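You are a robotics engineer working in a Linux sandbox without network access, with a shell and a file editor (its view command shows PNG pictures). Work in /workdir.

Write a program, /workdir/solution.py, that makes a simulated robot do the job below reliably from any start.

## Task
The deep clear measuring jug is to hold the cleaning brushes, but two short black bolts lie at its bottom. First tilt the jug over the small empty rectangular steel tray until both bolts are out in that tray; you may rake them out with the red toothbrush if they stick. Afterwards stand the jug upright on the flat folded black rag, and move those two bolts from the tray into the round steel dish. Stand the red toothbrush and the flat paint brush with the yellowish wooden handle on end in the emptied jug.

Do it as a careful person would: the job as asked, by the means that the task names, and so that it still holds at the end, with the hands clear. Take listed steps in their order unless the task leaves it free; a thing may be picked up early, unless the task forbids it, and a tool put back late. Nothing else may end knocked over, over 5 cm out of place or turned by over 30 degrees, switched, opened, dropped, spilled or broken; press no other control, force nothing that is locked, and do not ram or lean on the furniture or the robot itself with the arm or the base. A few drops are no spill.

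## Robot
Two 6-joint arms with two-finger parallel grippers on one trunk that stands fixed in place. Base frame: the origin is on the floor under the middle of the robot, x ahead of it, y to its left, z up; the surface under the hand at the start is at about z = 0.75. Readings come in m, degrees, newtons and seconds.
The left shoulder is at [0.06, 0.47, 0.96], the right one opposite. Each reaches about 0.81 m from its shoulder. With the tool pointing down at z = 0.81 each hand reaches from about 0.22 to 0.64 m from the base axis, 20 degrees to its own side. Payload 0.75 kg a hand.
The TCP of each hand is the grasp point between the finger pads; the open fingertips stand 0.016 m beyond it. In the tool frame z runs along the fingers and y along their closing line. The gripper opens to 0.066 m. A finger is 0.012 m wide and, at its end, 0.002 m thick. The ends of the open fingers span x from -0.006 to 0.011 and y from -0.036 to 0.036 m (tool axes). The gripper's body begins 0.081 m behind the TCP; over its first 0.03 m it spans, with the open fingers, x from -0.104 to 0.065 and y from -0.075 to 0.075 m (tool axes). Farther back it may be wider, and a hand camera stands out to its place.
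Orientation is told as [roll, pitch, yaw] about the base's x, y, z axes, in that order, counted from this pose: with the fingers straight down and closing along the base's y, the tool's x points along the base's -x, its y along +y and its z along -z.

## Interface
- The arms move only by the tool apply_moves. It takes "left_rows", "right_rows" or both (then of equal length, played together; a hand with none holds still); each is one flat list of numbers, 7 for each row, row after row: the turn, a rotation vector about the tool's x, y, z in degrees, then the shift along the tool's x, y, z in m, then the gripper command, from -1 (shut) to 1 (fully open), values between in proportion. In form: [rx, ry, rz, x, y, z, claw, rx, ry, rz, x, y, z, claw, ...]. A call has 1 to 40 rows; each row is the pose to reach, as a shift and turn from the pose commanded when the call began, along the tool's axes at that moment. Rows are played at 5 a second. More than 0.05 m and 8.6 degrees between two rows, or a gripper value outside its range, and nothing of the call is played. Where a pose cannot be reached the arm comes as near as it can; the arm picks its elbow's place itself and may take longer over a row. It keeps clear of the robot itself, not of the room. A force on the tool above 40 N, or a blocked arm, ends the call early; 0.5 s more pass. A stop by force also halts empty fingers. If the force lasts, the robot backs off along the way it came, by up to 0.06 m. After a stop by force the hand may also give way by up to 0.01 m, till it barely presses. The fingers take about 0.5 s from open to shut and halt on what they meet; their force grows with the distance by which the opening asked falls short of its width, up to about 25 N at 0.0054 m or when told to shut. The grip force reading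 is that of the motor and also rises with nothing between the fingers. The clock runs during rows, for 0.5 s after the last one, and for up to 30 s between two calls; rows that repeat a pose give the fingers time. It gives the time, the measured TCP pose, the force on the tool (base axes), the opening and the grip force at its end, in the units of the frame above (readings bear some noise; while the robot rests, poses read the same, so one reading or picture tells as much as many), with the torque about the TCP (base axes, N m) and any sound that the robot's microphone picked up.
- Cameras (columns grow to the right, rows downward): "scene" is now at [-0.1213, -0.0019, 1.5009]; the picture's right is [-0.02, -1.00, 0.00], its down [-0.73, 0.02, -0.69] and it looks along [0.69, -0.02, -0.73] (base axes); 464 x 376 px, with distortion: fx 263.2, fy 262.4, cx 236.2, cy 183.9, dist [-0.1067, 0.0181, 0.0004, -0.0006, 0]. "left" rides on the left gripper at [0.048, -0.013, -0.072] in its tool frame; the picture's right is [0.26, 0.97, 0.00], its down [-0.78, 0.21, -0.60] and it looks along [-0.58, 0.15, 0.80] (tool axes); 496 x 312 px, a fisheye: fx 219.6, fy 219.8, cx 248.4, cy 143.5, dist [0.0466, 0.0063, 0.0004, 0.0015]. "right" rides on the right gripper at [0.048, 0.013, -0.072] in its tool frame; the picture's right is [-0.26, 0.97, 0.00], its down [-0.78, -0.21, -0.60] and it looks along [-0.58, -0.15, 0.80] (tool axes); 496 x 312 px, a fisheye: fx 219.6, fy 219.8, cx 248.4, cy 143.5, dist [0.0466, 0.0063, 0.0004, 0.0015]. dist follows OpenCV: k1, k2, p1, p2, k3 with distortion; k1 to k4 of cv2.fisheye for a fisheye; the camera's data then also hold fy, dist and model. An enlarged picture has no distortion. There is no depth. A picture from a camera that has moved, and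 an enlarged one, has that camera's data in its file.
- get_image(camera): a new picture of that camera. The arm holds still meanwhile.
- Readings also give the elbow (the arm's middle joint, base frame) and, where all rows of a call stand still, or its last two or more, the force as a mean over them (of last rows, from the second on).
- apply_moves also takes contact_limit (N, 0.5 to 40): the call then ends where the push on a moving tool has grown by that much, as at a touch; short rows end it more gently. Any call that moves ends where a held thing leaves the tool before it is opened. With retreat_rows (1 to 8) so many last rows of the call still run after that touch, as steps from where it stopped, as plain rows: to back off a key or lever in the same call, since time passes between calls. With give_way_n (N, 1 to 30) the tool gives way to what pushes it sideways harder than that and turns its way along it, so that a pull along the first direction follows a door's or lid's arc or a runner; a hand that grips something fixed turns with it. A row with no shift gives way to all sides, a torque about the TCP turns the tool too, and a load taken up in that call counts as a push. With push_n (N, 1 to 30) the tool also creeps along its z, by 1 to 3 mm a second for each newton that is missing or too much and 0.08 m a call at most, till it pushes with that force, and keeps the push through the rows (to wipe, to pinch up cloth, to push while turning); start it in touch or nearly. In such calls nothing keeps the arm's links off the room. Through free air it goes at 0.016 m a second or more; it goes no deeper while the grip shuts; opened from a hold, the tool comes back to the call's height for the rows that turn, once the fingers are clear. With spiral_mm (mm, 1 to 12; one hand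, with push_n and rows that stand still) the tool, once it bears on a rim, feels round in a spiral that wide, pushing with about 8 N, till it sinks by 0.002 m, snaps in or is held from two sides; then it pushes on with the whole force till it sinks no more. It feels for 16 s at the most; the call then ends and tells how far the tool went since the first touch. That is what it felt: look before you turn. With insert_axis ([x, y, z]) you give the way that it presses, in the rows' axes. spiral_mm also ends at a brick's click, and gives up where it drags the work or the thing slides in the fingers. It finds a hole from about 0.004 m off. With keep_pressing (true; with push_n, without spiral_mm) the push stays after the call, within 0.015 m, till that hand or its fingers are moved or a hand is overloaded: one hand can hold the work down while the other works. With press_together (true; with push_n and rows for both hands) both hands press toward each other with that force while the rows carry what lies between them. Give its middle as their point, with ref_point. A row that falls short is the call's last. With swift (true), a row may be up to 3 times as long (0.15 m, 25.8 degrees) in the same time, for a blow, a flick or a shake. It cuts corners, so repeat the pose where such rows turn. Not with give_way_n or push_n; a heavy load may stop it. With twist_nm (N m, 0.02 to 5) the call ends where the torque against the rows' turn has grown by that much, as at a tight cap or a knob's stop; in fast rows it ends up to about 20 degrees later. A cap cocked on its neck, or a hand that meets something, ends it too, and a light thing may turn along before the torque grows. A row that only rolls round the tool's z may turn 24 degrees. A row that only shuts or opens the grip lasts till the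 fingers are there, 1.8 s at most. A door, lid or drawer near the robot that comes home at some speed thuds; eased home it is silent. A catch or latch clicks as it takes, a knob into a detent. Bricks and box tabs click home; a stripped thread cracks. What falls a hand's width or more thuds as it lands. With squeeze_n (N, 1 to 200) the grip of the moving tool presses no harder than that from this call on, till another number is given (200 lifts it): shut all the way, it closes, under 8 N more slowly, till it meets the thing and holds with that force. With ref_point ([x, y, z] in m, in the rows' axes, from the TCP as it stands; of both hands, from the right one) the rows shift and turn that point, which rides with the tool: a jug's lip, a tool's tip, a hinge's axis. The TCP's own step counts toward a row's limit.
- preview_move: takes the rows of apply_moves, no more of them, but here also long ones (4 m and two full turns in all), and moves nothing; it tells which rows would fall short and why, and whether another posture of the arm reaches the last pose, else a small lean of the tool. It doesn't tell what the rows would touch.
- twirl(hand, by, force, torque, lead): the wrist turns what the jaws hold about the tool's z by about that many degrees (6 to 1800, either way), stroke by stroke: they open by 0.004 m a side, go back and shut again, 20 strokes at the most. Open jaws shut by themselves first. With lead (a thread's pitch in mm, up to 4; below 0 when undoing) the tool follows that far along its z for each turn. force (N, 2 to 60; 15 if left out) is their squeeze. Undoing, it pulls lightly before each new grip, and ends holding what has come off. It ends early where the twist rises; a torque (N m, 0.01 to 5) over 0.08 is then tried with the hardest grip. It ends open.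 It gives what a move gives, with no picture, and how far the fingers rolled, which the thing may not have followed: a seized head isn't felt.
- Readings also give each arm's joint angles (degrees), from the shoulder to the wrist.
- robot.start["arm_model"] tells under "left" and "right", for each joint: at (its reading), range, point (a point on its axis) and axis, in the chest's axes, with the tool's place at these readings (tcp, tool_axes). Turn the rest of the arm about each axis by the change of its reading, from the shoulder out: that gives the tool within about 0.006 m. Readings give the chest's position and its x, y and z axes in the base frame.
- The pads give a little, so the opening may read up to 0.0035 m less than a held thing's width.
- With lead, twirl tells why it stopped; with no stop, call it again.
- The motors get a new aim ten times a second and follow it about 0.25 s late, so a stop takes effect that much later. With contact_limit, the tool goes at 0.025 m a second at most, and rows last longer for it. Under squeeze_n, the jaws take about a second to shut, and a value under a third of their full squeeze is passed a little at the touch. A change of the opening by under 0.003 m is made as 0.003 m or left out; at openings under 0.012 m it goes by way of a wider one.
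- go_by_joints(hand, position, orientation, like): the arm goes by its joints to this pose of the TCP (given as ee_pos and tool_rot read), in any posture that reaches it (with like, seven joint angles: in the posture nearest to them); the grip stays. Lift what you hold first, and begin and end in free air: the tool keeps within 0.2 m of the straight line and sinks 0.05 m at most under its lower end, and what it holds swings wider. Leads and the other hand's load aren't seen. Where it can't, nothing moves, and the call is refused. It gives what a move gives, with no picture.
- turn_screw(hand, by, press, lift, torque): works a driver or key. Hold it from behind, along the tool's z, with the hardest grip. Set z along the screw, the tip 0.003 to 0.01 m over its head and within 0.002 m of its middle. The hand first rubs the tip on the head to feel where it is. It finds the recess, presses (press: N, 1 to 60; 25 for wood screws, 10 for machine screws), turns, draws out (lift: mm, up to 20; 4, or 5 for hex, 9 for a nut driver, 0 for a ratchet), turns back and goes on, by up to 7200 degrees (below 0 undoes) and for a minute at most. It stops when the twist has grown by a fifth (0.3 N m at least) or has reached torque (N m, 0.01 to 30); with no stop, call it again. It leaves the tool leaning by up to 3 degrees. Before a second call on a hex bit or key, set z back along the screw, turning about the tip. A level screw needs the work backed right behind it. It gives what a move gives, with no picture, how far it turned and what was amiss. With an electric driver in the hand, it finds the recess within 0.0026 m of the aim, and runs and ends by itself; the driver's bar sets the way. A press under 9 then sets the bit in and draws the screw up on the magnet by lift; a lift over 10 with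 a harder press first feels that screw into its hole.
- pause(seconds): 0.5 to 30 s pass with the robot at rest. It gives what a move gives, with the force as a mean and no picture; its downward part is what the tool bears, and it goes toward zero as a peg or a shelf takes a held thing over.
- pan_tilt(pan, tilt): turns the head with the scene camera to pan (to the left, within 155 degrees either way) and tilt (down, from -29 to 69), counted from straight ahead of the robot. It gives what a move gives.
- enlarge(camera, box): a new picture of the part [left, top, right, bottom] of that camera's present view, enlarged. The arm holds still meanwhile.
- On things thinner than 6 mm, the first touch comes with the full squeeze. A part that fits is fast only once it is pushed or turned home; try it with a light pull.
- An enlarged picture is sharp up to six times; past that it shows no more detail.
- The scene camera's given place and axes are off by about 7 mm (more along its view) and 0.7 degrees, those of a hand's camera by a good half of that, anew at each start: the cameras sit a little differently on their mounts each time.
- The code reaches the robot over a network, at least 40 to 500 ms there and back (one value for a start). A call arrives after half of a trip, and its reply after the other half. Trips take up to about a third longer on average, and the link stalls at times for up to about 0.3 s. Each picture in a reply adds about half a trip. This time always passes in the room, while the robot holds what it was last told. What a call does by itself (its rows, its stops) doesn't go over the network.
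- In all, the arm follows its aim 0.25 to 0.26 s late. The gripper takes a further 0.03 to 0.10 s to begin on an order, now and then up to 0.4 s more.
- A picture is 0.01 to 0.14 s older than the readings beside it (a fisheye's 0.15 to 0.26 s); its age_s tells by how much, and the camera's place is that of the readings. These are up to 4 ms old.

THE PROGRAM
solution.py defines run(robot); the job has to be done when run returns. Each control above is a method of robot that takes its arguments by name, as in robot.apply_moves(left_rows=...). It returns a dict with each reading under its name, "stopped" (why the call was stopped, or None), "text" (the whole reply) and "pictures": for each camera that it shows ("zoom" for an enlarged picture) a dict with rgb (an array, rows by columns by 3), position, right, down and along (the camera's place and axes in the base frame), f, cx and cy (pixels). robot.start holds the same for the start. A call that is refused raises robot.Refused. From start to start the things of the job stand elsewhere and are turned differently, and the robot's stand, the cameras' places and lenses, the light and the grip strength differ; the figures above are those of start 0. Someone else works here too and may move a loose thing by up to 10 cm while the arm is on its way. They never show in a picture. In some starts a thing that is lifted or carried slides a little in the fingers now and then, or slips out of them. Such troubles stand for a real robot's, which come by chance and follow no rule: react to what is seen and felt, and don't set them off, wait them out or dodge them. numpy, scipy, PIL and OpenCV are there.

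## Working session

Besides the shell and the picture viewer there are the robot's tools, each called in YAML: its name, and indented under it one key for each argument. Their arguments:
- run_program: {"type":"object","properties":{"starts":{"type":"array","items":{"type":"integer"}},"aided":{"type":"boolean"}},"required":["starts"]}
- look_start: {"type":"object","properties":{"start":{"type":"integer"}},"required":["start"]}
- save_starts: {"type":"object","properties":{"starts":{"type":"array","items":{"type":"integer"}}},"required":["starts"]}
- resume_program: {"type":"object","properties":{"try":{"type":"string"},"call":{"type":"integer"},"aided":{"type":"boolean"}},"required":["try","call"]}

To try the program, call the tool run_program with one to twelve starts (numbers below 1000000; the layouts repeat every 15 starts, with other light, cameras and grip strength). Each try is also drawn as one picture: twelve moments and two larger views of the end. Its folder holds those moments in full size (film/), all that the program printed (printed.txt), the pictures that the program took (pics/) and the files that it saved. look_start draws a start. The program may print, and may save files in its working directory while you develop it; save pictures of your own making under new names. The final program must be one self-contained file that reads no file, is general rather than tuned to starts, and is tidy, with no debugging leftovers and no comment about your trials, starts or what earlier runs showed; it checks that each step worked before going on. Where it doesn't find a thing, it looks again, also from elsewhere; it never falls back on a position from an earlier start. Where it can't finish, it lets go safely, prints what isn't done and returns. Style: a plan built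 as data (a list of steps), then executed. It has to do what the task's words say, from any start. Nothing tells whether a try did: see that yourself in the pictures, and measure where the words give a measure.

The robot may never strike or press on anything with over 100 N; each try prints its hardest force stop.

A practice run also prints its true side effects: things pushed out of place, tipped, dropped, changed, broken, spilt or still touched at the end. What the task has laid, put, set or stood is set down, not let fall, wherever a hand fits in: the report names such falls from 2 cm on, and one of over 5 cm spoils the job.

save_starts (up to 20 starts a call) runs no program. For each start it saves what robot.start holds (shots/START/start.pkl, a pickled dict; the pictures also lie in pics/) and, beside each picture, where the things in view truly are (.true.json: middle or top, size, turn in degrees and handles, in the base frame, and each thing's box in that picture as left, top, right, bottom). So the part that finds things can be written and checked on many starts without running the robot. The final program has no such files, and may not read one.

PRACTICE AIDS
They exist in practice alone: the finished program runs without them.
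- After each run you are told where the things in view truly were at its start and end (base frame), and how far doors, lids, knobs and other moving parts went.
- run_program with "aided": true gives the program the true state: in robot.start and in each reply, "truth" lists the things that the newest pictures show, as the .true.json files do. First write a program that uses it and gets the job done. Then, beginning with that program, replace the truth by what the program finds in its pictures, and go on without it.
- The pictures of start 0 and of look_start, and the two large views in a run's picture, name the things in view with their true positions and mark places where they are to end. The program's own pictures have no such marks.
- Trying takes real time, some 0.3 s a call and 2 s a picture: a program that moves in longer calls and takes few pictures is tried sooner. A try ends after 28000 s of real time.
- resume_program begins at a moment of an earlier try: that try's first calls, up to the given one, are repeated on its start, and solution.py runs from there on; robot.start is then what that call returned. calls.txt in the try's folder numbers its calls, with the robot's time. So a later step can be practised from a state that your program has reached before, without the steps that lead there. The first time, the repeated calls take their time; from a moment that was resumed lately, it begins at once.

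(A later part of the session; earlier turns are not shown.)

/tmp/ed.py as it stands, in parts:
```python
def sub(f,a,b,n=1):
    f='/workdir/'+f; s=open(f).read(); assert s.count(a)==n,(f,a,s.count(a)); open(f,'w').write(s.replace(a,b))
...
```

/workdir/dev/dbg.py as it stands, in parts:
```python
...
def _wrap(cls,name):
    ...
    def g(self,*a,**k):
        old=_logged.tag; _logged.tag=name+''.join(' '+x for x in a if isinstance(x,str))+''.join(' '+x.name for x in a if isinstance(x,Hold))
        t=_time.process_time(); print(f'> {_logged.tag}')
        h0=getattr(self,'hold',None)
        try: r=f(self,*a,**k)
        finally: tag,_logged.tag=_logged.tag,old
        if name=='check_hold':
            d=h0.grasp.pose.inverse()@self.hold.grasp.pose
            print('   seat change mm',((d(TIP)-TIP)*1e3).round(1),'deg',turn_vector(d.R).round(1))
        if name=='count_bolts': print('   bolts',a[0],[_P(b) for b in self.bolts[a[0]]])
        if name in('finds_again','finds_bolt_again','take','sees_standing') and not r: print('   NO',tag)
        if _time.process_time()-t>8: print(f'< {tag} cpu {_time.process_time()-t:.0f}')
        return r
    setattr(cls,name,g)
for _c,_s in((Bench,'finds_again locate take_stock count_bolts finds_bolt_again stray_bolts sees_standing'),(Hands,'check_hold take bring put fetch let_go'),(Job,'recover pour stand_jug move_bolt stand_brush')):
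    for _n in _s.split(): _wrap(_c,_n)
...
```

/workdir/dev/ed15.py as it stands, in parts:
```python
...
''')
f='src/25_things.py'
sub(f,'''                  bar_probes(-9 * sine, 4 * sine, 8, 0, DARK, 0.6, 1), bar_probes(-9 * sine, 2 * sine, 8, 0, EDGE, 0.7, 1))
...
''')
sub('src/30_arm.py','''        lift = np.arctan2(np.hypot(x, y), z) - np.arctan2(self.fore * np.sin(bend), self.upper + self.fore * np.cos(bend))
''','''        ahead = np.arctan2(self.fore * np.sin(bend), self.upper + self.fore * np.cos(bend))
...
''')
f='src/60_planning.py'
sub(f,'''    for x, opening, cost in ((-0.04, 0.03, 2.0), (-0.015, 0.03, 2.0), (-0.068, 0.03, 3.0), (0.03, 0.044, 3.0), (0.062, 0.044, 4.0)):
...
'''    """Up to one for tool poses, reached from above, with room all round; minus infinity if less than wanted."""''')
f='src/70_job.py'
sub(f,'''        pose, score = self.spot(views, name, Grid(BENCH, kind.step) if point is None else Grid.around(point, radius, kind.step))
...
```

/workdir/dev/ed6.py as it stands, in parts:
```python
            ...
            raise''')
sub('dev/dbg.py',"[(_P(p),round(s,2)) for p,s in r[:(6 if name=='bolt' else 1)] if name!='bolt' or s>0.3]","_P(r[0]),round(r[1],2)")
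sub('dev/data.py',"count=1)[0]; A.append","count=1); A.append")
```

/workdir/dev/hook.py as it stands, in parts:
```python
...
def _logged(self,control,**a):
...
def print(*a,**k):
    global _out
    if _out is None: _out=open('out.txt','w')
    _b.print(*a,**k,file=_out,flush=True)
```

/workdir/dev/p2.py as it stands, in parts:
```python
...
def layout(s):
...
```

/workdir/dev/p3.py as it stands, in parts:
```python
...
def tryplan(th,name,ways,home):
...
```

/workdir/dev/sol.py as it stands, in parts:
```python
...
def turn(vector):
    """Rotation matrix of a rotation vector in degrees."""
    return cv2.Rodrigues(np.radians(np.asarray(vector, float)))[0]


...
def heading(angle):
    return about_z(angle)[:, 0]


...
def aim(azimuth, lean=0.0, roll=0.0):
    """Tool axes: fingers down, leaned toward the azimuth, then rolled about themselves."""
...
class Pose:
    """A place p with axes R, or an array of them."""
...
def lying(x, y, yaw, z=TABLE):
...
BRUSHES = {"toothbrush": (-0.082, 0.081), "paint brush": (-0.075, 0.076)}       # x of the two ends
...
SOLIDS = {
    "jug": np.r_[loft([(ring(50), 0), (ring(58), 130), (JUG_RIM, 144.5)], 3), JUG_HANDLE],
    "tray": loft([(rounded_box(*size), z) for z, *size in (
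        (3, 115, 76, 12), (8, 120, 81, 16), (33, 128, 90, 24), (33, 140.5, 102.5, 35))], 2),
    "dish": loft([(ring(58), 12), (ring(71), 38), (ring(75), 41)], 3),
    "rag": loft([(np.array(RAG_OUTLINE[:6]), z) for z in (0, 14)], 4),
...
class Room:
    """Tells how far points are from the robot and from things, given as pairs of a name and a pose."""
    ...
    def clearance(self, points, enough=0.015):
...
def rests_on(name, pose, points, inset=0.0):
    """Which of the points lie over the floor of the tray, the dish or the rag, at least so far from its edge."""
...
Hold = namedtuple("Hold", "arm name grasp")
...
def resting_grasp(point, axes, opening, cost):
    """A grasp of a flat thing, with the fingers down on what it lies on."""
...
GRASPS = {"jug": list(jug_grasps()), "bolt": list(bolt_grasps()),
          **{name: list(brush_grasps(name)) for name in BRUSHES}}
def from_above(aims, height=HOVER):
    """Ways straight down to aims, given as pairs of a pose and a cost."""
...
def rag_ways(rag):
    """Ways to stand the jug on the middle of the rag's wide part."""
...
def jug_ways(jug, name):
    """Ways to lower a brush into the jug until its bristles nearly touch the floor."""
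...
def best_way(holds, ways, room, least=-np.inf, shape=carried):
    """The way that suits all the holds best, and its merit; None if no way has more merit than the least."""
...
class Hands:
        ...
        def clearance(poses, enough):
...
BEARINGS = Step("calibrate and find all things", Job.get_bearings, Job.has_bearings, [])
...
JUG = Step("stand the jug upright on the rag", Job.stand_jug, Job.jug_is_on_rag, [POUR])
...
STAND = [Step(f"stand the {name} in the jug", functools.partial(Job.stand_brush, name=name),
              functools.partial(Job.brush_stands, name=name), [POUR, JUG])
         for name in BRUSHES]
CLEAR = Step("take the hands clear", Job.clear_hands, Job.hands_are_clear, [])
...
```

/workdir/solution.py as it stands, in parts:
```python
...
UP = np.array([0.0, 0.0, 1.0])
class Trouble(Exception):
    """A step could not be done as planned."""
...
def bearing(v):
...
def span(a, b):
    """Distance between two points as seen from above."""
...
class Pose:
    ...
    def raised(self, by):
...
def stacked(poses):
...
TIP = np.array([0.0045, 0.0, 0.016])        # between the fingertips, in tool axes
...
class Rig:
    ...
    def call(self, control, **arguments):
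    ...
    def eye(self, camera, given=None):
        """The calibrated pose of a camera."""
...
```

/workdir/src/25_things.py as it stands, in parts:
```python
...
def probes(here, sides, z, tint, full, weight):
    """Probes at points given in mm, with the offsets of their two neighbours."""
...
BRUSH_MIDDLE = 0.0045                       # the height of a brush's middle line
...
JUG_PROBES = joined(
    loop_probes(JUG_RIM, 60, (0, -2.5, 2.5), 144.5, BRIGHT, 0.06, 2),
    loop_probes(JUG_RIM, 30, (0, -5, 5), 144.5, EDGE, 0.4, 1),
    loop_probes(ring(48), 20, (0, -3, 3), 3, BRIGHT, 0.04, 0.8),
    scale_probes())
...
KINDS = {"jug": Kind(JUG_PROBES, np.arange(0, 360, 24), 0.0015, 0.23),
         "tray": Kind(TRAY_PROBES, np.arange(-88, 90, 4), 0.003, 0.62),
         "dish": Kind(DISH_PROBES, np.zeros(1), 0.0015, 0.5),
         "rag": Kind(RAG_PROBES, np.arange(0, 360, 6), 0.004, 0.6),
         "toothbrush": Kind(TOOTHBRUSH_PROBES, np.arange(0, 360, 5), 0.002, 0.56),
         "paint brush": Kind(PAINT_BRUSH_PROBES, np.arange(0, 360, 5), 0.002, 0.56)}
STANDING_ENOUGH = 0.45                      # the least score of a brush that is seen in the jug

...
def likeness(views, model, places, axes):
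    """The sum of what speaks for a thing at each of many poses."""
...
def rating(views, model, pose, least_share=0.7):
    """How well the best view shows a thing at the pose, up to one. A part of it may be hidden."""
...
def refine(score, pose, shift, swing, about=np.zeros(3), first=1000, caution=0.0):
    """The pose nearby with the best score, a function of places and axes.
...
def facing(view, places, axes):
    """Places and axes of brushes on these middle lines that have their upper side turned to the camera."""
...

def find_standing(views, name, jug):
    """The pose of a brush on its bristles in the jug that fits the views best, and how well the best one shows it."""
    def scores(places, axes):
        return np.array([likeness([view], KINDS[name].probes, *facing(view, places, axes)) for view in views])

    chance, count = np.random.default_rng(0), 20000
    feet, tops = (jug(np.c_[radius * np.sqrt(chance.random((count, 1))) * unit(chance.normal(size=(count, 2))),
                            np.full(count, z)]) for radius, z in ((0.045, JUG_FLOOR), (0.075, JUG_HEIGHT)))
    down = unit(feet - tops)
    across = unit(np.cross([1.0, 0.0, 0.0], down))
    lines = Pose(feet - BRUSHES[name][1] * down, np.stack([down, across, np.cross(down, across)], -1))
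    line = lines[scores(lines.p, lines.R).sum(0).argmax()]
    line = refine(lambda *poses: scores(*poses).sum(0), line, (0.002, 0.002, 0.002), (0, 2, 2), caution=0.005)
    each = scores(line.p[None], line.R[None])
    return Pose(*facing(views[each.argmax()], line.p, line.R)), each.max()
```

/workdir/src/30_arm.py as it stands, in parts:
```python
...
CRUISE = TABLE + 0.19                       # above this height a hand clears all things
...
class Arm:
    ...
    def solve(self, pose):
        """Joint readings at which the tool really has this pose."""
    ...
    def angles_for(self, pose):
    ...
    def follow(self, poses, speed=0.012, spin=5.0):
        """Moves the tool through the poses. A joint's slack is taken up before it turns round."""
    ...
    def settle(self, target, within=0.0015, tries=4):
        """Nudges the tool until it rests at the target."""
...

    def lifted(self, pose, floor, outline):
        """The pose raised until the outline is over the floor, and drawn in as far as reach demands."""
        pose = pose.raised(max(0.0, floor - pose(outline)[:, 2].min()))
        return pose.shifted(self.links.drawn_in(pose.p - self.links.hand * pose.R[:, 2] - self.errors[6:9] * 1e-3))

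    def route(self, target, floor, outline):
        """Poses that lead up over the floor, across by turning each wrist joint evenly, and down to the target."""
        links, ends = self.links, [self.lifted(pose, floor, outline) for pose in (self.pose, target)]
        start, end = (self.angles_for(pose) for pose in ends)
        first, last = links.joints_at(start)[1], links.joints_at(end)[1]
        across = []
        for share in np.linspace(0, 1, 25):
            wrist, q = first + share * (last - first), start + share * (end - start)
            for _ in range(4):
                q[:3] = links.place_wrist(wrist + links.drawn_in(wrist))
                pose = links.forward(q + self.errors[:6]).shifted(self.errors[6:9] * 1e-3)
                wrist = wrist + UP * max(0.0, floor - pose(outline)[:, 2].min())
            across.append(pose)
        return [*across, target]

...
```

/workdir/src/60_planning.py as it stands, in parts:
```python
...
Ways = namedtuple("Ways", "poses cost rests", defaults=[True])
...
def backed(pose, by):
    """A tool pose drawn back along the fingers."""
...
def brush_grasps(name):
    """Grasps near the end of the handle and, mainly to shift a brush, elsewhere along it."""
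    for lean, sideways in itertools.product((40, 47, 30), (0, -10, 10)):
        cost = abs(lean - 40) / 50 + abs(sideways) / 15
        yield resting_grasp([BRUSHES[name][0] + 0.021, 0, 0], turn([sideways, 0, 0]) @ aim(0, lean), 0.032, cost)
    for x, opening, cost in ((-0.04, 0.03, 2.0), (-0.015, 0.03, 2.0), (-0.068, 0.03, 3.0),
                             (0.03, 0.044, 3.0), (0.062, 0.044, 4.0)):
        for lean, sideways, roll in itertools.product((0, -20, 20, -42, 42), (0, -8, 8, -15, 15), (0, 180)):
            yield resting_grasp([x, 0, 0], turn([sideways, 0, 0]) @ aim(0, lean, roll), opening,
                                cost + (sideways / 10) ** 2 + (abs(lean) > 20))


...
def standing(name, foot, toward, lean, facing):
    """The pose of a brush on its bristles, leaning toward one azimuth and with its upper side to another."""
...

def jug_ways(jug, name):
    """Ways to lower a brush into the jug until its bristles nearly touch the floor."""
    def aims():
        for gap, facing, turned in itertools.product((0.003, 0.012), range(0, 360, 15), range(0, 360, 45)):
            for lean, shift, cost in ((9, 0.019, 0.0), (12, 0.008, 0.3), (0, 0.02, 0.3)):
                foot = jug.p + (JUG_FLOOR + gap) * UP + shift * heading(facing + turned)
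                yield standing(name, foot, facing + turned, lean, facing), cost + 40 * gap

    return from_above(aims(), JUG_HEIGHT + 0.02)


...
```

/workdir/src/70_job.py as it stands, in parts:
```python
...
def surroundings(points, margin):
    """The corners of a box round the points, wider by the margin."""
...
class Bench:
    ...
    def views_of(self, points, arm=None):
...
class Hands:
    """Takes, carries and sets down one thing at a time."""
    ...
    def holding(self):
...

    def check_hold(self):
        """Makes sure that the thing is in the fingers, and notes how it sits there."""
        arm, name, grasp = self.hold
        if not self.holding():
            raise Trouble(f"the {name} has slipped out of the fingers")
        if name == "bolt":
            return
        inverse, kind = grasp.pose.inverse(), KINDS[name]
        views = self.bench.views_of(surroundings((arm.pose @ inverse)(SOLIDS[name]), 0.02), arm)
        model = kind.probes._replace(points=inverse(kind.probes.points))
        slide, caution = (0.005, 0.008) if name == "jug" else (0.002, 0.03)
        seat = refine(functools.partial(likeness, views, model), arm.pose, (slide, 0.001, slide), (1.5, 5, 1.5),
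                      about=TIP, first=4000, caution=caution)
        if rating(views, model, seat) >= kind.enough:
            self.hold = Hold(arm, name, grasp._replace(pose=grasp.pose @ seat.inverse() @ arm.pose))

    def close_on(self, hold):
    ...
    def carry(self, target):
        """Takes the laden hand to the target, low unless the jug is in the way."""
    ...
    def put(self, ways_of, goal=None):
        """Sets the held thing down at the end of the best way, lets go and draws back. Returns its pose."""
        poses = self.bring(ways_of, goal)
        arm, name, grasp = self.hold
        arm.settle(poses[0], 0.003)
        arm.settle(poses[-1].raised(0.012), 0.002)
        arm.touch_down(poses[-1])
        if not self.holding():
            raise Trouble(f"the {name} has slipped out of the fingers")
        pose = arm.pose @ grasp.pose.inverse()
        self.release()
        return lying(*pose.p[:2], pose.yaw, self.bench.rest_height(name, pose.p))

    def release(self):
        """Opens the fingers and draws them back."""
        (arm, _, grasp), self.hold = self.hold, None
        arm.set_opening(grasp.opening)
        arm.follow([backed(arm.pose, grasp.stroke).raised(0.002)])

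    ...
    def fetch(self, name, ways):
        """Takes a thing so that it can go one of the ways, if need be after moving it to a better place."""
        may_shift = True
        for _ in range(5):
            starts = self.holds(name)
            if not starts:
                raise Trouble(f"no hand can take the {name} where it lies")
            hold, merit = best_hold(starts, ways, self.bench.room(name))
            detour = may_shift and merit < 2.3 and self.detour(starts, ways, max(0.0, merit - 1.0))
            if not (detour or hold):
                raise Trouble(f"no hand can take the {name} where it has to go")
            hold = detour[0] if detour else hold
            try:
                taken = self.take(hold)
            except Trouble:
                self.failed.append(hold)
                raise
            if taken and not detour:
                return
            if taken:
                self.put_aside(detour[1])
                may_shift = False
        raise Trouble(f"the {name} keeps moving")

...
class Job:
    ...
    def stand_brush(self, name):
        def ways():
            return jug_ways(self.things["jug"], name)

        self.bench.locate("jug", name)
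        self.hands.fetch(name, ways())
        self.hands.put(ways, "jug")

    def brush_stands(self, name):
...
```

```bash
cd /workdir/dev && export OMP_NUM_THREADS=1 OPENBLAS_NUM_THREADS=1 && cat mv.py | head -30; cat p5.py; cat > p6.py <<'E'
from p3 import *
def free2(th,name,p):
    room=Room([(n,q) for n,q in th.items() if n!=name]); pts=p(SOLIDS[name])
    return room.clearance(pts)>0.003 and pts[:,0].min()>0.2 and not any(rests_on(n,th[n],p.p) for n in('tray','dish','jug') if n!=name)
rng=np.random.default_rng(int(sys.argv[1])); out=[]
for s in range(15):
    th=layout(s); home=th['jug'].p
    r,th['jug'],t=tryplan(th,'jug',rag_ways(th['rag']),home)
    for b in BRUSHES:
        for k in range(int(sys.argv[2])):
            while True:
                p=lying(*(th[b].p[:2]+rng.uniform(0.04,0.10)*heading(rng.uniform(0,360))[:2]),th[b].yaw+rng.uniform(-25,25))
                if free2(th,b,p): break
            t2=dict(th); t2[b]=p
            out.append((s,b,{n:(q.p,q.R) for n,q in t2.items()},home))
        del th[b]
pickle.dump(out,open('moved.pkl','wb')); print(len(out))
E
time python3 p6.py 0 12
```

```text
from data import *
for run in sorted(sum((glob.glob(f'/workdir/runs/{p}*') for p in sys.argv[1:]),[])):
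    try: L=log(run[9:])
    except Exception: continue
    last={}; held={}
    for e in L:
        h=e.get('hold')
        if h: held[NAMES[h[1]]]=e['n']
        for t in e['truth'] or []:
            n=t['name']
            if n not in NAMES.values() or 'bolt' in n: continue
            cur=(np.array(t['centre']),t['yaw'],e['n'])
            if n in last and held.get(n,-1)<last[n][2] and np.linalg.norm(cur[0]-last[n][0])>0.008:
                print(run[14:],e['n'],e['tag'],n[:13],last[n][0],last[n][1],'->',cur[0],cur[1],'d',round(np.linalg.norm(cur[0]-last[n][0]),3))
            last[n]=cur
from p3 import *
for s in map(int,sys.argv[1:]):
    th=layout(s); home=th['jug'].p; del th['jug']; bad=[]; n=0
    room=Room(list(th.items()))
    for sx,sy in itertools.product((-1,1),(-1,1)):
        for x,y,w in ((0.108,0.069,45),(0.108,0.069,135),(0.105,0.075,0),(0.114,0.066,90),(0.06,0.075,0),(0.06,0.069,90),(0.06,0.071,45),(0.114,0.02,90),(0.108,0.02,0),(0.11,0.02,45),(0.095,0.06,20),(0.095,0.06,110)):
            b=th['tray']@lying(sx*x,sy*y,w*sx*sy,0.002); n+=1
            st=rated_holds(arms,'bolt',from_above([(b,0)]),room,shape=bare)
            if not st: bad.append((sx*x,sy*y,w))
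    print(s,len(bad),'of',n,bad,flush=True)
360
real	0m8.812s
user	0m8.208s
sys	0m0.532s
```

```bash
cd /workdir/dev && export OMP_NUM_THREADS=1 OPENBLAS_NUM_THREADS=1 && cat > p7.py <<'E'
from p3 import *
D=pickle.load(open('moved.pkl','rb')); k0,n=int(sys.argv[1]),int(sys.argv[2]); res={}
only=pickle.load(open(sys.argv[3],'rb')) if len(sys.argv)>3 else range(len(D))
for i in list(only)[k0::n]:
    s,b,th,home=D[i]; th={n:Pose(*q) for n,q in th.items()}
    r,_,t=tryplan(th,b,jug_ways(th['jug'],b),home); res[i]=r
    if r.startswith('NO'): print(i,s,b[:5],th[b].p[:2],round(th[b].yaw),'tray',th['tray'].p[:2],r,f'{t:.0f}s',flush=True)
pickle.dump(res,open(f'/tmp/p7_{k0}.pkl','wb'))
E
time (timeout 570 python3 p7.py 0 2 > o1.txt & timeout 570 python3 p7.py 1 2 > o2.txt; wait); cat o1.txt o2.txt; python3 mv.py 021 023 025 026 028
```

```text
94 3 paint [ 0.286 -0.247] -104 tray [ 0.43 -0.28] NOSTART 1s
87 3 paint [ 0.269 -0.286] -105 tray [ 0.43 -0.28] NOSTART 1s
91 3 paint [ 0.26  -0.297] -97 tray [ 0.43 -0.28] NOSTART 1s
95 3 paint [ 0.272 -0.285] -88 tray [ 0.43 -0.28] NOSTART 1s
Still running in the background as job /tmp/bash_jobs.1000/ac0516e03a18 (pid 9834).
real	9m30.016s
user	18m44.622s
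sys	0m8.557s
```

```bash
cd /workdir/dev && export OMP_NUM_THREADS=1 OPENBLAS_NUM_THREADS=1 && sleep 20; cat /tmp/bash_jobs.1000/ac0516e03a18/stdout | tail -20; cat > p8.py <<'E'
from p3 import *
D=pickle.load(open('moved.pkl','rb')); k0,n=int(sys.argv[1]),int(sys.argv[2]); bad=[]
only=pickle.load(open(sys.argv[3],'rb')) if len(sys.argv)>3 else range(len(D))
for i in list(only)[k0::n]:
    s,b,th,home=D[i]; th={n:Pose(*q) for n,q in th.items()}
    room=Room([(n,p) for n,p in th.items() if n!=b]); ways=from_above([(th[b],0)])
    ok=any(best_way([Hold(a,b,g)],ways,room,shape=bare)[0] is not None for g in GRASPS[b] for a in arms)
    if not ok: bad.append(i); print(i,s,b[:5],th[b].p[:2],round(th[b].yaw),'tray',th['tray'].p[:2],round(th['tray'].yaw),'gap',round(room.clearance(th[b](SOLIDS[b]),0.05),3),flush=True)
pickle.dump(bad,open(f'/tmp/p8_{k0}.pkl','wb'))
E
time (timeout 500 python3 p8.py 0 2 > o1.txt & timeout 500 python3 p8.py 1 2 > o2.txt; wait); cat o1.txt o2.txt | sort -n
```

```text
94 3 paint [ 0.286 -0.247] -104 tray [ 0.43 -0.28] NOSTART 1s
87 3 paint [ 0.269 -0.286] -105 tray [ 0.43 -0.28] NOSTART 1s
91 3 paint [ 0.26  -0.297] -97 tray [ 0.43 -0.28] NOSTART 1s
95 3 paint [ 0.272 -0.285] -88 tray [ 0.43 -0.28] NOSTART 1s
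021_start24 255 finds_again paint brush parts brush [ 0.257 -0.156  0.754] -93.0 -> [ 0.304 -0.129  0.754] -87.0 d 0.054
021_start31 244 recover old toothbrus [ 0.435 -0.074  0.757] -34.0 -> [ 0.428 -0.07   0.757] -34.0 d 0.008
023_start35 191 finds_again toothbrush old toothbrus [0.295 0.038 0.757] 0.0 -> [ 0.34  -0.023  0.757] 3.0 d 0.076
023_start35 192 finds_again toothbrush old toothbrus [ 0.34  -0.023  0.757] 3.0 -> [ 0.354 -0.04   0.757] 2.0 d 0.022
023_start36 230 finds_again paint brush parts brush [ 0.276 -0.107  0.754] 90.0 -> [ 0.318 -0.066  0.754] 88.0 d 0.059
023_start36 231 finds_again paint brush parts brush [ 0.318 -0.066  0.754] 88.0 -> [ 0.335 -0.049  0.754] 87.0 d 0.024
023_start38 231 finds_again paint brush parts brush [ 0.248 -0.297  0.754] -89.0 -> [ 0.263 -0.239  0.754] -85.0 d 0.06
023_start38 232 finds_again paint brush parts brush [ 0.263 -0.239  0.754] -85.0 -> [ 0.268 -0.222  0.754] -85.0 d 0.018
023_start40 258 finds_again paint brush parts brush [ 0.28  -0.257  0.754] -90.0 -> [ 0.262 -0.2    0.754] -94.0 d 0.06
023_start44 245 finds_again toothbrush old toothbrus [ 0.34  -0.092  0.757] -90.0 -> [ 0.421 -0.079  0.757] -61.0 d 0.082
025_start48 212 recover old toothbrus [ 0.281 -0.036  0.757] -125.0 -> [ 0.339 -0.035  0.757] -125.0 d 0.058
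025_start52 213 recover old toothbrus [ 0.34  -0.078  0.757] -84.0 -> [ 0.355 -0.071  0.757] -82.0 d 0.017
025_start52 222 finds_again toothbrush old toothbrus [ 0.355 -0.071  0.757] -82.0 -> [ 0.422 -0.06   0.757] -51.0 d 0.068
025_start53 261 recover parts brush [ 0.248 -0.297  0.754] -89.0 -> [ 0.24  -0.299  0.754] -82.0 d 0.008
026_start61 273 recover parts brush [ 0.256 -0.165  0.754] -112.0 -> [ 0.312 -0.15   0.754] -121.0 d 0.058
87 3 paint [ 0.269 -0.286] -105 tray [ 0.43 -0.28] 0 gap 0.013
91 3 paint [ 0.26  -0.297] -97 tray [ 0.43 -0.28] 0 gap 0.027
94 3 paint [ 0.286 -0.247] -104 tray [ 0.43 -0.28] 0 gap 0.007
95 3 paint [ 0.272 -0.285] -88 tray [ 0.43 -0.28] 0 gap 0.021
213 8 paint [ 0.267 -0.351] -105 tray [ 0.43 -0.38] 0 gap 0.022
340 14 tooth [ 0.256 -0.145] -94 tray [ 0.43 -0.28] 0 gap 0.008
real	0m8.543s
user	0m16.068s
sys	0m0.193s
```

```bash
cd /workdir/dev && export OMP_NUM_THREADS=1 OPENBLAS_NUM_THREADS=1 && cat > p9.py <<'E'
from p3 import *
D=pickle.load(open('moved.pkl','rb'))
cases=[]
for i in (87,91,94,95,213,340):
    s,b,th,home=D[i]; cases.append((i,b,{n:Pose(*q) for n,q in th.items()}))
th=layout(2); th['paint brush']=lying(0.251,-0.361,-90); del th['toothbrush']; th['jug']=th['rag']; cases.append((107,'paint brush',th))
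print(th['tray'].p)
for i,b,th in cases:
    room=Room([(n,p) for n,p in th.items() if n!=b]); ways=from_above([(th[b],0)]); good=[]
    for x,op,aside,askew in [(-0.015,0.022,0,0),(-0.015,0.03,0.004,0),(-0.015,0.03,-0.004,0),(-0.04,0.024,0,0),(-0.068,0.024,0,0),(-0.015,0.032,0,25),(-0.015,0.032,0,-25),(-0.04,0.034,0,25),(-0.04,0.034,0,-25),(-0.068,0.034,0,25),(-0.068,0.034,0,-25),(-0.068,0.04,0,45),(-0.068,0.04,0,-45)]:
        n=0
        for lean,sw,roll in itertools.product((0,-20,20,-42,42),(0,-8,8,-15,15),(0,180)):
            g=resting_grasp([x,aside,0],turn([sw,0,0])@aim(askew,lean,roll),op,0)
            n+=any(best_way([Hold(a,b,g)],ways,room,shape=bare)[0] is not None for a in arms)
        good.append(n)
    print(i,good)
E
python3 p9.py
```

```text
[ 0.43 -0.38  0.75]
87 [0, 0, 0, 0, 0, 0, 0, 0, 0, 0, 0, 0, 0]
91 [0, 0, 0, 0, 0, 0, 0, 0, 0, 0, 0, 0, 0]
94 [0, 0, 0, 0, 0, 0, 0, 0, 0, 0, 0, 8, 0]
95 [0, 0, 0, 0, 0, 0, 0, 0, 0, 0, 0, 0, 0]
213 [0, 0, 0, 0, 0, 0, 0, 0, 0, 0, 0, 4, 0]
340 [0, 0, 0, 0, 0, 0, 0, 0, 0, 0, 0, 0, 0]
107 [2, 0, 2, 0, 3, 0, 0, 0, 0, 2, 1, 5, 0]
```

```bash
cd /workdir && cp -r src src_027 && cat > dev/ed16.py <<'E'
import sys; sys.path.insert(0,'/workdir/dev')
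from ed import sub
T='src/25_things.py'
sub(T,'''STANDING_ENOUGH = 0.45                      # the least score of a brush that is seen in the jug''',
'''STANDING_ENOUGH = 0.45                      # the least score of a brush that is seen on end''')
sub(T,'''def find_standing(views, name, jug):
    """The pose of a brush on its bristles in the jug that fits the views best, and how well the best one shows it."""
    def scores(places, axes):
        return np.array([likeness([view], KINDS[name].probes, *facing(view, places, axes)) for view in views])

    chance, count = np.random.default_rng(0), 20000
''','''def brush_likeness(views, name, places, axes):
    """For each view, how well it shows a brush, from whatever side, on each of many middle lines."""
    return np.array([likeness([view], KINDS[name].probes, *facing(view, places, axes)) for view in views])


def find_standing(views, name, jug):
    """The pose of a brush on its bristles in the jug that fits the views best, and how well the best one shows it."""
    scores = functools.partial(brush_likeness, views, name)
    chance, count = np.random.default_rng(0), 20000
''')
A='src/30_arm.py'
sub(A,'''    def lifted(self, pose, floor, outline):
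        """The pose raised until the outline is over the floor, and drawn in as far as reach demands."""
        pose = pose.raised(max(0.0, floor - pose(outline)[:, 2].min()))
        return''','''    def in_reach(self, pose):
        """The pose drawn in as far as reach demands."""
        return''')
sub(A,'''        links, ends = self.links, [self.lifted(pose, floor, outline) for pose in (self.pose, target)]
        start, end = (self.angles_for(pose) for pose in ends)
''','''        def lacking(pose):
            return max(0.0, floor - pose(outline)[:, 2].min())

        links = self.links
        start, end = (self.solve(self.in_reach(pose.raised(lacking(pose)))) for pose in (self.pose, target))
''')
sub(A,'''wrist = wrist + UP * max(0.0, floor - pose(outline)[:, 2].min())''','''wrist = wrist + UP * lacking(pose)''')
P='src/60_planning.py'
sub(P,'''    for x, opening, cost in ((-0.04, 0.03, 2.0), (-0.015, 0.03, 2.0), (-0.068, 0.03, 3.0),
                             (0.03, 0.044, 3.0), (0.062, 0.044, 4.0)):
        for lean, sideways, roll in itertools.product((0, -20, 20, -42, 42), (0, -8, 8, -15, 15), (0, 180)):
            yield resting_grasp([x, 0, 0], turn([sideways, 0, 0]) @ aim(0, lean, roll), opening,
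''','''    for x, askew, opening, cost in ((-0.04, 0, 0.03, 2), (-0.015, 0, 0.03, 2), (-0.068, 0, 0.03, 3),
                                    (0.03, 0, 0.044, 3), (0.062, 0, 0.044, 4), (-0.015, 0, 0.022, 4),
                                    (-0.068, 45, 0.04, 6), (-0.068, -45, 0.04, 6)):
        for lean, sideways, roll in itertools.product((0, -20, 20, -42, 42), (0, -8, 8, -15, 15), (0, 180)):
            yield resting_grasp([x, 0, 0], turn([sideways, 0, 0]) @ aim(askew, lean, roll), opening,
''')
sub(P,'''def jug_ways(jug, name):''','''def showing_ways(name, eye, start, end):
    """Ways to hold a brush on end, half turned to the eye, that lie near the line from a start to an end."""
    poses, costs = [], []
    for x, y, side in itertools.product((0.3, 0.35), np.arange(-0.2, 0.25, 0.05), (-55, 55)):
        foot = np.array([x, y, CRUISE])
        poses.append(standing(name, foot, 0, 0, bearing(foot - eye) + side))
        costs.append(3 * (span(start, foot) + span(foot, end)))
    return Ways(stacked(poses)[:, None], np.array(costs), rests=False)


def jug_ways(jug, name):''')
J='src/70_job.py'
sub(J,'''    def check_hold(self):
        """Makes sure that the thing is in the fingers, and notes how it sits there."""
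        arm, name, grasp = self.hold
        if not self.holding():
            raise Trouble(f"the {name} has slipped out of the fingers")
        if name == "bolt":
            return
        inverse, kind = grasp.pose.inverse(), KINDS[name]
        views = self.bench.views_of(surroundings((arm.pose @ inverse)(SOLIDS[name]), 0.02), arm)
        model = kind.probes._replace(points=inverse(kind.probes.points))
        slide, caution = (0.005, 0.008) if name == "jug" else (0.002, 0.03)
        seat = refine(functools.partial(likeness, views, model), arm.pose, (slide, 0.001, slide), (1.5, 5, 1.5),
                      about=TIP, first=4000, caution=caution)
        if rating(views, model, seat) >= kind.enough:
            self.hold = Hold(arm, name, grasp._replace(pose=grasp.pose @ seat.inverse() @ arm.pose))
''','''    def held_pose(self):
        return self.hold.arm.pose @ self.hold.grasp.pose.inverse()

    def views_of_load(self, margin):
        return self.bench.views_of(surroundings(self.held_pose()(SOLIDS[self.hold.name]), margin), self.hold.arm)

    def note_seat(self, seat):
        """Notes that the held thing sits as it would if the tool had this pose."""
        arm, name, grasp = self.hold
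        self.hold = Hold(arm, name, grasp._replace(pose=grasp.pose @ seat.inverse() @ arm.pose))

    def check_hold(self):
        """Makes sure that the thing is in the fingers and, if it is the jug, looks how it sits there."""
        arm, name, grasp = self.hold
        if not self.holding():
            raise Trouble(f"the {name} has slipped out of the fingers")
        if name == "jug":
            views, model = self.views_of_load(0.02), JUG_PROBES._replace(points=grasp.pose.inverse()(JUG_PROBES.points))
            seat = refine(functools.partial(likeness, views, model), arm.pose, (0.005, 0.001, 0.005), (1.5, 5, 1.5),
                          about=TIP, first=4000, caution=0.008)
            if rating(views, model, seat) >= KINDS[name].enough:
                self.note_seat(seat)

    def show_brush(self):
        """Holds a brush up where the hand does not hide it from the head, to see if it has swung in the fingers."""
        def scores(places, axes):
            lines = Pose(places, axes) @ grasp.pose.inverse() @ lying(0, 0, 0, BRUSH_MIDDLE)
            return brush_likeness(views, name, lines.p, lines.R)

        arm, name, grasp = self.hold
        ways = showing_ways(name, self.rig.eye("scene").p, arm.pose.p, self.bench.things["jug"].p)
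        way = best_way([self.hold], ways, self.bench.room(name))[0]
        if way is not None:
            self.carry(way[0] @ grasp.pose)
            self.check_hold()
            views = self.views_of_load(0.08)
            seat = refine(lambda *poses: scores(*poses).sum(0), arm.pose, (0.004, 0.001, 0.004), (1.5, 25, 1.5),
                          about=TIP, first=12000, caution=0.02)
            if scores(seat.p[None], seat.R[None]).max() >= STANDING_ENOUGH:
                self.note_seat(seat)
''')
sub(J,'''        arm, name, grasp = self.hold
        arm.settle(poses[0], 0.003)''','''        arm, name, _ = self.hold
        arm.settle(poses[0], 0.003)''')
sub(J,'''        pose = arm.pose @ grasp.pose.inverse()
        self.release()''','''        pose = self.held_pose()
        self.release()''')
sub(J,'''arm.follow([backed(arm.pose, grasp.stroke).raised(0.002)])''','''arm.follow([arm.in_reach(backed(arm.pose, grasp.stroke).raised(0.002))])''')
sub(J,'''        may_shift = True
''','''        wanted = 2.3                        # with no more merit than this, a detour is worth its while
''')
sub(J,'''detour = may_shift and merit < 2.3 and self.detour''','''detour = merit <= wanted and self.detour''')
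sub(J,'''                may_shift = False
''','''                wanted = 0.0
''')
sub(J,'''        self.hands.fetch(name, ways())
        self.hands.put(ways, "jug")''','''        self.hands.fetch(name, ways())
        self.hands.show_brush()
        self.hands.put(ways, "jug")''')
D='dev/dbg.py'
sub(D,"if name=='check_hold':","if name=='show_brush' or name=='check_hold' and h0.name=='jug':")
sub(D,"'check_hold take bring","'check_hold show_brush take bring")
E
python3 dev/ed16.py && cat >> dev/dbg.py <<'E'
_bl=brush_likeness
def brush_likeness(views,name,places,axes):
    r=_bl(views,name,places,axes)
    if len(places)==1 and _logged.tag.startswith('show'): print('   shown',name,r[:,0].round(2),'line',places[0].round(3),'lean',round(math.degrees(math.acos(-axes[0][2,0]))))
    return r
E
cat > dev/exp_droop.py <<'E'


# ---- experiment: loosen the grip once so that a brush droops before it is shown
_show=Hands.show_brush
def _show2(self):
    arm=self.hold.arm; rng=np.random.default_rng(int(1e6*abs(arm.pose.p[0]+arm.errors[0])))
    up=rng.uniform(0.0,0.045)
    arm.follow([arm.in_reach(arm.pose.raised(up))])
    rows=[0,0,0,0,0,0,-1.0]
    self.rig.call('apply_moves',**{arm.name+'_rows':rows*8},squeeze_n=1)
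    self.rig.call('apply_moves',**{arm.name+'_rows':rows*6},squeeze_n=200)
    print('   LOOSENED at',round(up,3),'opening',arm.opening)
    _show(self)
Hands.show_brush=_show2
E
cat build.sh; ./build.sh && python3 dev/lint.py; cat dev/dbg.py dev/exp_droop.py > /tmp/x.py && ./build.sh /tmp/x.py && tail -5 solution.py
```

```text
#!/bin/bash
# build.sh            -> final file;  build.sh extra.py ... -> with development hooks
cd /workdir
if [ $# -eq 0 ]; then cat src/*.py > solution.py; else cat src/*.py dev/hook.py "$@" > solution.py; fi
cat src/*.py > dev/sol.py
python3 -m py_compile solution.py
unused def run
twice []
1982 lines
    self.rig.call('apply_moves',**{arm.name+'_rows':rows*8},squeeze_n=1)
    self.rig.call('apply_moves',**{arm.name+'_rows':rows*6},squeeze_n=200)
    print('   LOOSENED at',round(up,3),'opening',arm.opening)
    _show(self)
Hands.show_brush=_show2
```

```bash
cd /workdir && cat >> dev/exp_droop.py <<'E'
PLAN=[BEARINGS,JUG._replace(needs=[]),*[s._replace(needs=[]) for s in STAND],CLEAR]
E
cat dev/dbg.py dev/exp_droop.py > /tmp/x.py && ./build.sh /tmp/x.py
```

```text
(no output)
```

run_program:
  starts: [0,3,7,10]
  aided: true

```text
start 0: the program ran to its end; ended at 556 s after 250 calls; force stops 0; side effects: none; picture: runs/030_start0/film.png
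truly, at the start (base frame, m): measuring jug middle [0.45, -0.115, 0.822], turned -90.0 degrees; small steel tray middle [0.43, -0.38, 0.766], turned -90.0 degrees; folded dark rag middle [0.397, 0.259, 0.757], turned -101.0 degrees; short bolt middle [0.45, -0.092, 0.759], turned -90.0 degrees; steel parts dish middle [0.725, -0.239, 0.771], turned -97.0 degrees; short bolt middle [0.45, -0.132, 0.759], turned -90.0 degrees; old toothbrush middle [0.34, -0.191, 0.757], turned -90.0 degrees; parts brush middle [0.27, -0.205, 0.754], turned -125.0 degrees; green cloth middle [0.437, -0.605, 0.762], its own corners [[0.346, -0.63, 0.751], [0.424, -0.682, 0.751], [0.491, -0.572, 0.751], [0.333, -0.575, 0.751]], 46% lying open
truly, at the end (base frame, m): measuring jug middle [0.391, 0.197, 0.827], turned -58.0 degrees; small steel tray middle [0.43, -0.38, 0.766], turned -90.0 degrees; folded dark rag middle [0.397, 0.259, 0.757], turned -101.0 degrees; short bolt middle [0.375, 0.214, 0.763], turned -52.0 degrees; steel parts dish middle [0.725, -0.239, 0.771], turned -97.0 degrees; short bolt middle [0.397, 0.18, 0.763], turned -53.0 degrees; old toothbrush middle [0.364, 0.177, 0.84], turned 62.0 degrees; parts brush middle [0.412, 0.202, 0.831], turned 166.0 degrees; green cloth middle [0.437, -0.605, 0.762], its own corners [[0.346, -0.63, 0.751], [0.424, -0.682, 0.751], [0.491, -0.572, 0.751], [0.333, -0.575, 0.751]], 46% lying open; red screwdriver middle [0.527, 0.63, 0.77], turned -32.0 degrees; unwashed fork leg middle [0.283, -0.938, 0.772], turned -90.0 degrees; ratchet handle middle [0.579, 0.722, 0.804], turned -165.0 degrees; club hammer middle [0.662, 0.707, 0.789], turned -163.0 degrees
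While trying to stand the paint brush in the jug: the paint brush has slipped out of the fingers.
While trying to stand the paint brush in the jug: the left arm fell short of its aim.
While trying to stand the paint brush in the jug: the left arm was stopped: stopped in row 5 (left hand): the held thing left the tool; the commanded pose is now the measured one.
The job is done.
END clock 555.9 calls 250 pictures 97 cpu 201

start 3: the program ran to its end; ended at 558 s after 259 calls; force stops 0; side effects: none; picture: runs/030_start3/film.png
truly, at the start (base frame, m): measuring jug middle [0.45, -0.015, 0.822], turned -90.0 degrees; small steel tray middle [0.43, -0.28, 0.766], turned -90.0 degrees; folded dark rag middle [0.349, 0.338, 0.757], turned -61.0 degrees; short bolt middle [0.45, 0.007, 0.759], turned -90.0 degrees; steel parts dish middle [0.711, -0.215, 0.771], turned -90.0 degrees; old toothbrush middle [0.281, -0.036, 0.757], turned -125.0 degrees; parts brush middle [0.239, -0.225, 0.754], turned -89.0 degrees
truly, at the end (base frame, m): measuring jug middle [0.377, 0.278, 0.827], turned -69.0 degrees; small steel tray middle [0.43, -0.28, 0.766], turned -90.0 degrees; folded dark rag middle [0.349, 0.338, 0.757], turned -61.0 degrees; short bolt middle [0.361, 0.325, 0.763], turned -81.0 degrees; steel parts dish middle [0.711, -0.215, 0.771], turned -90.0 degrees; short bolt middle [0.377, 0.276, 0.763], turned -64.0 degrees; old toothbrush middle [0.358, 0.255, 0.84], turned 75.0 degrees; parts brush middle [0.37, 0.323, 0.831], turned -100.0 degrees; unwashed fork leg middle [0.283, -0.838, 0.772], turned -90.0 degrees; green cloth middle [0.437, -0.506, 0.762], its own corners [[0.346, -0.53, 0.751], [0.424, -0.582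, 0.751], [0.491, -0.472, 0.751], [0.333, -0.475, 0.751]], 46% lying open; red screwdriver middle [0.527, 0.73, 0.77], turned -32.0 degrees; fork inner tube middle [0.372, -0.89, 0.762], turned 0.0 degrees
While trying to stand the paint brush in the jug: the paint brush has slipped out of the fingers.
While trying to stand the paint brush in the jug: the paint brush has slipped out of the fingers.
While trying to stand the paint brush in the jug: the left arm fell short of its aim.
The job is done.
END clock 558.1 calls 259 pictures 103 cpu 195

start 7: the program ran to its end; ended at 564 s after 280 calls; force stops 0; side effects: none; picture: runs/030_start7/film.png
truly, at the start (base frame, m): measuring jug middle [0.45, -0.015, 0.822], turned -90.0 degrees; small steel tray middle [0.43, -0.28, 0.766], turned -90.0 degrees; folded dark rag middle [0.383, 0.216, 0.757], turned 6.0 degrees; steel parts dish middle [0.702, -0.147, 0.771], turned 81.0 degrees; old toothbrush middle [0.34, -0.078, 0.757], turned -84.0 degrees; parts brush middle [0.275, -0.1, 0.754], turned -140.0 degrees
truly, at the end (base frame, m): measuring jug middle [0.44, 0.212, 0.827], turned -89.0 degrees; small steel tray middle [0.43, -0.28, 0.766], turned -90.0 degrees; folded dark rag middle [0.383, 0.216, 0.757], turned 7.0 degrees; short bolt middle [0.436, 0.235, 0.763], turned -83.0 degrees; steel parts dish middle [0.702, -0.147, 0.771], turned 81.0 degrees; short bolt middle [0.436, 0.198, 0.763], turned -89.0 degrees; old toothbrush middle [0.415, 0.197, 0.84], turned 62.0 degrees; parts brush middle [0.431, 0.042, 0.754], turned -25.0 degrees; unwashed fork leg middle [0.283, -0.838, 0.772], turned -90.0 degrees; green cloth middle [0.437, -0.506, 0.762], its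 own corners [[0.346, -0.53, 0.751], [0.424, -0.582, 0.751], [0.491, -0.472, 0.751], [0.333, -0.475, 0.751]], 46% lying open; red screwdriver middle [0.527, 0.73, 0.77], turned -32.0 degrees; fork inner tube middle [0.372, -0.89, 0.762], turned 0.0 degrees; fork inner tube middle [0.412, -0.89, 0.762], turned 0.0 degrees
While trying to stand the jug upright on the rag: the hand finds no way with the jug.
While trying to stand the paint brush in the jug: the paint brush has slipped out of the fingers.
While trying to stand the paint brush in the jug: the left arm fell short of its aim.
While trying to stand the paint brush in the jug: the paint brush has slipped out of the fingers.
While trying to stand the paint brush in the jug: the paint brush has slipped out of the fingers.
While trying to stand the paint brush in the jug: the paint brush has slipped out of the fingers.
Not done: stand the paint brush in the jug.
END clock 563.6 calls 280 pictures 122 cpu 219

start 10: the program ran to its end; ended at 426 s after 190 calls; force stops 0; side effects: none; picture: runs/030_start10/film.png
truly, at the start (base frame, m): measuring jug middle [0.45, -0.115, 0.822], turned -90.0 degrees; small steel tray middle [0.43, -0.38, 0.766], turned -90.0 degrees; folded dark rag middle [0.336, 0.141, 0.757], turned -75.0 degrees; steel parts dish middle [0.744, -0.264, 0.771], turned -90.0 degrees; old toothbrush middle [0.292, -0.106, 0.757], turned -146.0 degrees; parts brush middle [0.28, -0.257, 0.754], turned -90.0 degrees
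truly, at the end (base frame, m): measuring jug middle [0.354, 0.075, 0.827], turned -60.0 degrees; small steel tray middle [0.43, -0.38, 0.766], turned -90.0 degrees; folded dark rag middle [0.336, 0.141, 0.757], turned -75.0 degrees; short bolt middle [0.34, 0.092, 0.763], turned -54.0 degrees; steel parts dish middle [0.744, -0.264, 0.771], turned -90.0 degrees; short bolt middle [0.36, 0.058, 0.763], turned -55.0 degrees; old toothbrush middle [0.345, 0.123, 0.84], turned -83.0 degrees; parts brush middle [0.316, 0.07, 0.832], turned 60.0 degrees; green cloth middle [0.437, -0.605, 0.762], its own corners [[0.346, -0.63, 0.751], [0.424, -0.682, 0.751], [0.491, -0.572, 0.751], [0.333, -0.575, 0.751]], 46% lying open; red screwdriver middle [0.527, 0.63, 0.77], turned -32.0 degrees; unwashed fork leg middle [0.283, -0.938, 0.772], turned -90.0 degrees; ratchet handle middle [0.579, 0.722, 0.804], turned -165.0 degrees; club hammer middle [0.662, 0.707, 0.789], turned -163.0 degrees
While trying to stand the paint brush in the jug: the paint brush has slipped out of the fingers.
The job is done.
END clock 425.7 calls 190 pictures 73 cpu 172
```

```bash
cd /workdir && for s in 0 3 7 10; do echo "== $s"; grep -nE "LOOSEN|shown|seat change|While|standing" runs/030_start$s/out.txt | cut -c1-200; done; grep -n -B14 "fell short" runs/030_start0/out.txt | cut -c1-330
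```

```text
== 0
49:   seat change mm [ 0.1 -0.6  3.4] deg [-0.8 -0.3  2.9]
54:   seat change mm [ 0.9 -2.1 -1.9] deg [ 1.4 -0.6  0.5]
103:   LOOSENED at 0.022 opening 0.0098
108:   shown toothbrush [0.56 0.03] line [0.353 0.003 1.022] lean 2
109:   seat change mm [ 0.6  0.5 -0.3] deg [-0.1  2.1 -0.2]
127:> sees_standing toothbrush
134:   standing toothbrush 2 0.61 foot [-14. -22.   4.] lean 10 toward -111
201:   LOOSENED at 0.024 opening 0.0
206:While trying to stand the paint brush in the jug: the paint brush has slipped out of the fingers.
242:While trying to stand the paint brush in the jug: the left arm fell short of its aim.
289:While trying to stand the paint brush in the jug: the left arm was stopped: stopped in row 5 (left hand): the held thing left the tool; the commanded pose is now the measured one.
333:   LOOSENED at 0.017 opening 0.0154
338:   shown paint brush [0.72 0.07] line [0.337 0.07  1.037] lean 38
339:   seat change mm [-0.4 -0.1 -1.5] deg [ -0.1 -37.5  -0.1]
363:> sees_standing paint brush
370:   standing paint brush 2 0.67 foot [ 5. -2.  3.] lean 20 toward -13
371:< sees_standing paint brush cpu 8
== 3
50:   seat change mm [-8.5 -2.5  5. ] deg [ 0.3 -4.8  3.3]
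55:   seat change mm [-1.9 -0.3 -3.7] deg [ 1.9  0.1 -0.5]
80:   seat change mm [ 1.6 -1.4  3. ] deg [-0.6 -0.6  2.4]
86:   seat change mm [-0. -0.  0.] deg [0. 0. 0.]
131:   LOOSENED at 0.002 opening 0.0099
136:   shown toothbrush [0.6  0.05] line [0.351 0.203 1.017] lean 2
137:   seat change mm [ 2.9 -0.7 -2.3] deg [-0.2  1.7 -0.2]
151:> sees_standing toothbrush
158:   standing toothbrush 2 0.64 foot [-10. -32.   4.] lean 6 toward -106
230:   LOOSENED at 0.01 opening 0.0005
235:While trying to stand the paint brush in the jug: the paint brush has slipped out of the fingers.
278:   LOOSENED at 0.039 opening 0.0
283:While trying to stand the paint brush in the jug: the paint brush has slipped out of the fingers.
309:While trying to stand the paint brush in the jug: the left arm fell short of its aim.
349:   LOOSENED at 0.022 opening 0.0153
354:   shown paint brush [0.73 0.31] line [0.333 0.123 1.028] lean 40
355:   seat change mm [ 1.9 -0.9  0.3] deg [  1.4 -40.6   0.9]
373:> sees_standing paint brush
380:   standing paint brush 2 0.69 foot [-12.   5.   6.] lean 20 toward 73
== 7
52:   seat change mm [1.4 0.5 3.4] deg [-0.4 -0.5  1.9]
55:While trying to stand the jug upright on the rag: the hand finds no way with the jug.
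59:   seat change mm [-0.2  0.5 -0.6] deg [ 0.  -0.2  0. ]
64:   seat change mm [ 1.1 -0.3 -0.9] deg [0.7 0.1 0.6]
100:   seat change mm [ 1.4 -0.3  0.9] deg [ 0.2 -0.4  2.4]
105:   seat change mm [-0.6  0.5 -0.9] deg [ 0.2 -0.5  0.5]
153:   LOOSENED at 0.04 opening 0.0097
158:   shown toothbrush [0.53 0.04] line [0.352 0.003 1.021] lean 3
159:   seat change mm [-0.3  0.2 -1. ] deg [-0.3  2.5 -0.6]
175:> sees_standing toothbrush
182:   standing toothbrush 2 0.67 foot [-14. -15.   7.] lean 12 toward -119
214:   LOOSENED at 0.011 opening 0.0
219:While trying to stand the paint brush in the jug: the paint brush has slipped out of the fingers.
258:While trying to stand the paint brush in the jug: the left arm fell short of its aim.
311:   LOOSENED at 0.033 opening 0.0
316:While trying to stand the paint brush in the jug: the paint brush has slipped out of the fingers.
359:   LOOSENED at 0.008 opening 0.0
364:While trying to stand the paint brush in the jug: the paint brush has slipped out of the fingers.
409:   LOOSENED at 0.02 opening 0.0003
414:While trying to stand the paint brush in the jug: the paint brush has slipped out of the fingers.
== 10
49:   seat change mm [-0.5 -0.8  0.8] deg [-0.6  0.2  2.5]
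54:   seat change mm [1.2 0.9 0.6] deg [-0.6  0.2  0.6]
131:   LOOSENED at 0.028 opening 0.0099
136:   shown toothbrush [0.53 0.06] line [0.348 0.003 1.019] lean 4
137:   seat change mm [ 1.4 -0.3 -0.5] deg [ 0.3 -4.6  0.3]
157:> sees_standing toothbrush
163:   standing toothbrush 2 0.71 foot [ 9. 18.  5.] lean 15 toward 108
195:   LOOSENED at 0.036 opening 0.0
200:While trying to stand the paint brush in the jug: the paint brush has slipped out of the fingers.
244:   LOOSENED at 0.04 opening 0.0153
249:   shown paint brush [0.7  0.18] line [0.329 0.017 1.027] lean 42
250:   seat change mm [0.8 0.2 0. ] deg [  0.5 -43.1   0.4]
268:> sees_standing paint brush
275:   standing paint brush 2 0.64 foot [-17.  -1.   4.] lean 15 toward -122
228-  #164 t=358.3 l n=24 p=[ 0.325 -0.102  0.785] z=[ 0.49 -0.39 -0.78] q=[ 72.  51.  72. -45.  29.  68.] w=0.0319 gf=0.0 F=[1.4, -5.3, 3.6]
229-> finds_again paint brush
230-   spot paint brush 2 (0.398,-0.160,0.750 yaw -38 tilt 0) 0.81
231-  #167 t=361.3 l n=4 p=[ 0.332 -0.106  0.79 ] z=[ 0.5  -0.4  -0.77] q=[ 71.  51.  71. -46.  29.  69.] w=0.0319 gf=0.1 F=[-6.9, 20.5, 6.0]
232-  #168 t=362.4 l n=2 p=[ 0.333 -0.108  0.794] z=[ 0.51 -0.4  -0.77] q=[ 71.  51.  70. -46.  30.  69.] w=0.0319 gf=0.1 F=[-6.5, 21.7, 4.7]
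233-> finds_again paint brush
234-   spot paint brush 2 (0.395,-0.158,0.750 yaw -40 tilt 0) 0.78
235-  #171 t=365.9 l n=4 p=[ 0.34  -0.112  0.778] z=[ 0.5  -0.42 -0.76] q=[ 70.  54.  69. -46.  27.  68.] w=0.0319 gf=0.0 F=[-5.5, 16.0, 6.6]
236-  #172 t=367.3 l n=4 p=[ 0.347 -0.122  0.769] z=[ 0.49 -0.42 -0.76] q=[ 70.  57.  64. -43.  28.  64.] w=0.0322 gf=0.1 F=[-10.1, 22.5, 8.3]
237-  #173 t=369.2 l n=6 p=[ 0.349 -0.119  0.769] z=[ 0.49 -0.41 -0.77] q=[ 70.  57.  64. -43.  29.  64.] w=0.0322 gf=0.2 F=[3.0, -10.8, -8.0]
238-  #174 t=370.6 l n=3 p=[ 0.349 -0.119  0.77 ] z=[ 0.49 -0.41 -0.77] q=[ 70.  56.  64. -42.  29.  64.] w=0.0154 gf=25.0 F=[3.2, -10.9, -2.6]
239-      truly [0.405, -0.154, 0.755] -39.0 tilt 0 believed (0.395,-0.158,0.750 yaw -40 tilt 0)
240-  #175 t=372.3 l n=5 p=[ 0.349 -0.116  0.813] z=[ 0.49 -0.4  -0.78] q=[ 70.  52.  65. -37.  33.  57.] w=0.0154 gf=24.7 F=[2.9, -7.1, -8.9]
241-      truly [0.405, -0.151, 0.797] -39.0 tilt 1 believed (0.395,-0.155,0.793 yaw -40 tilt 1)
242:While trying to stand the paint brush in the jug: the left arm fell short of its aim.
```

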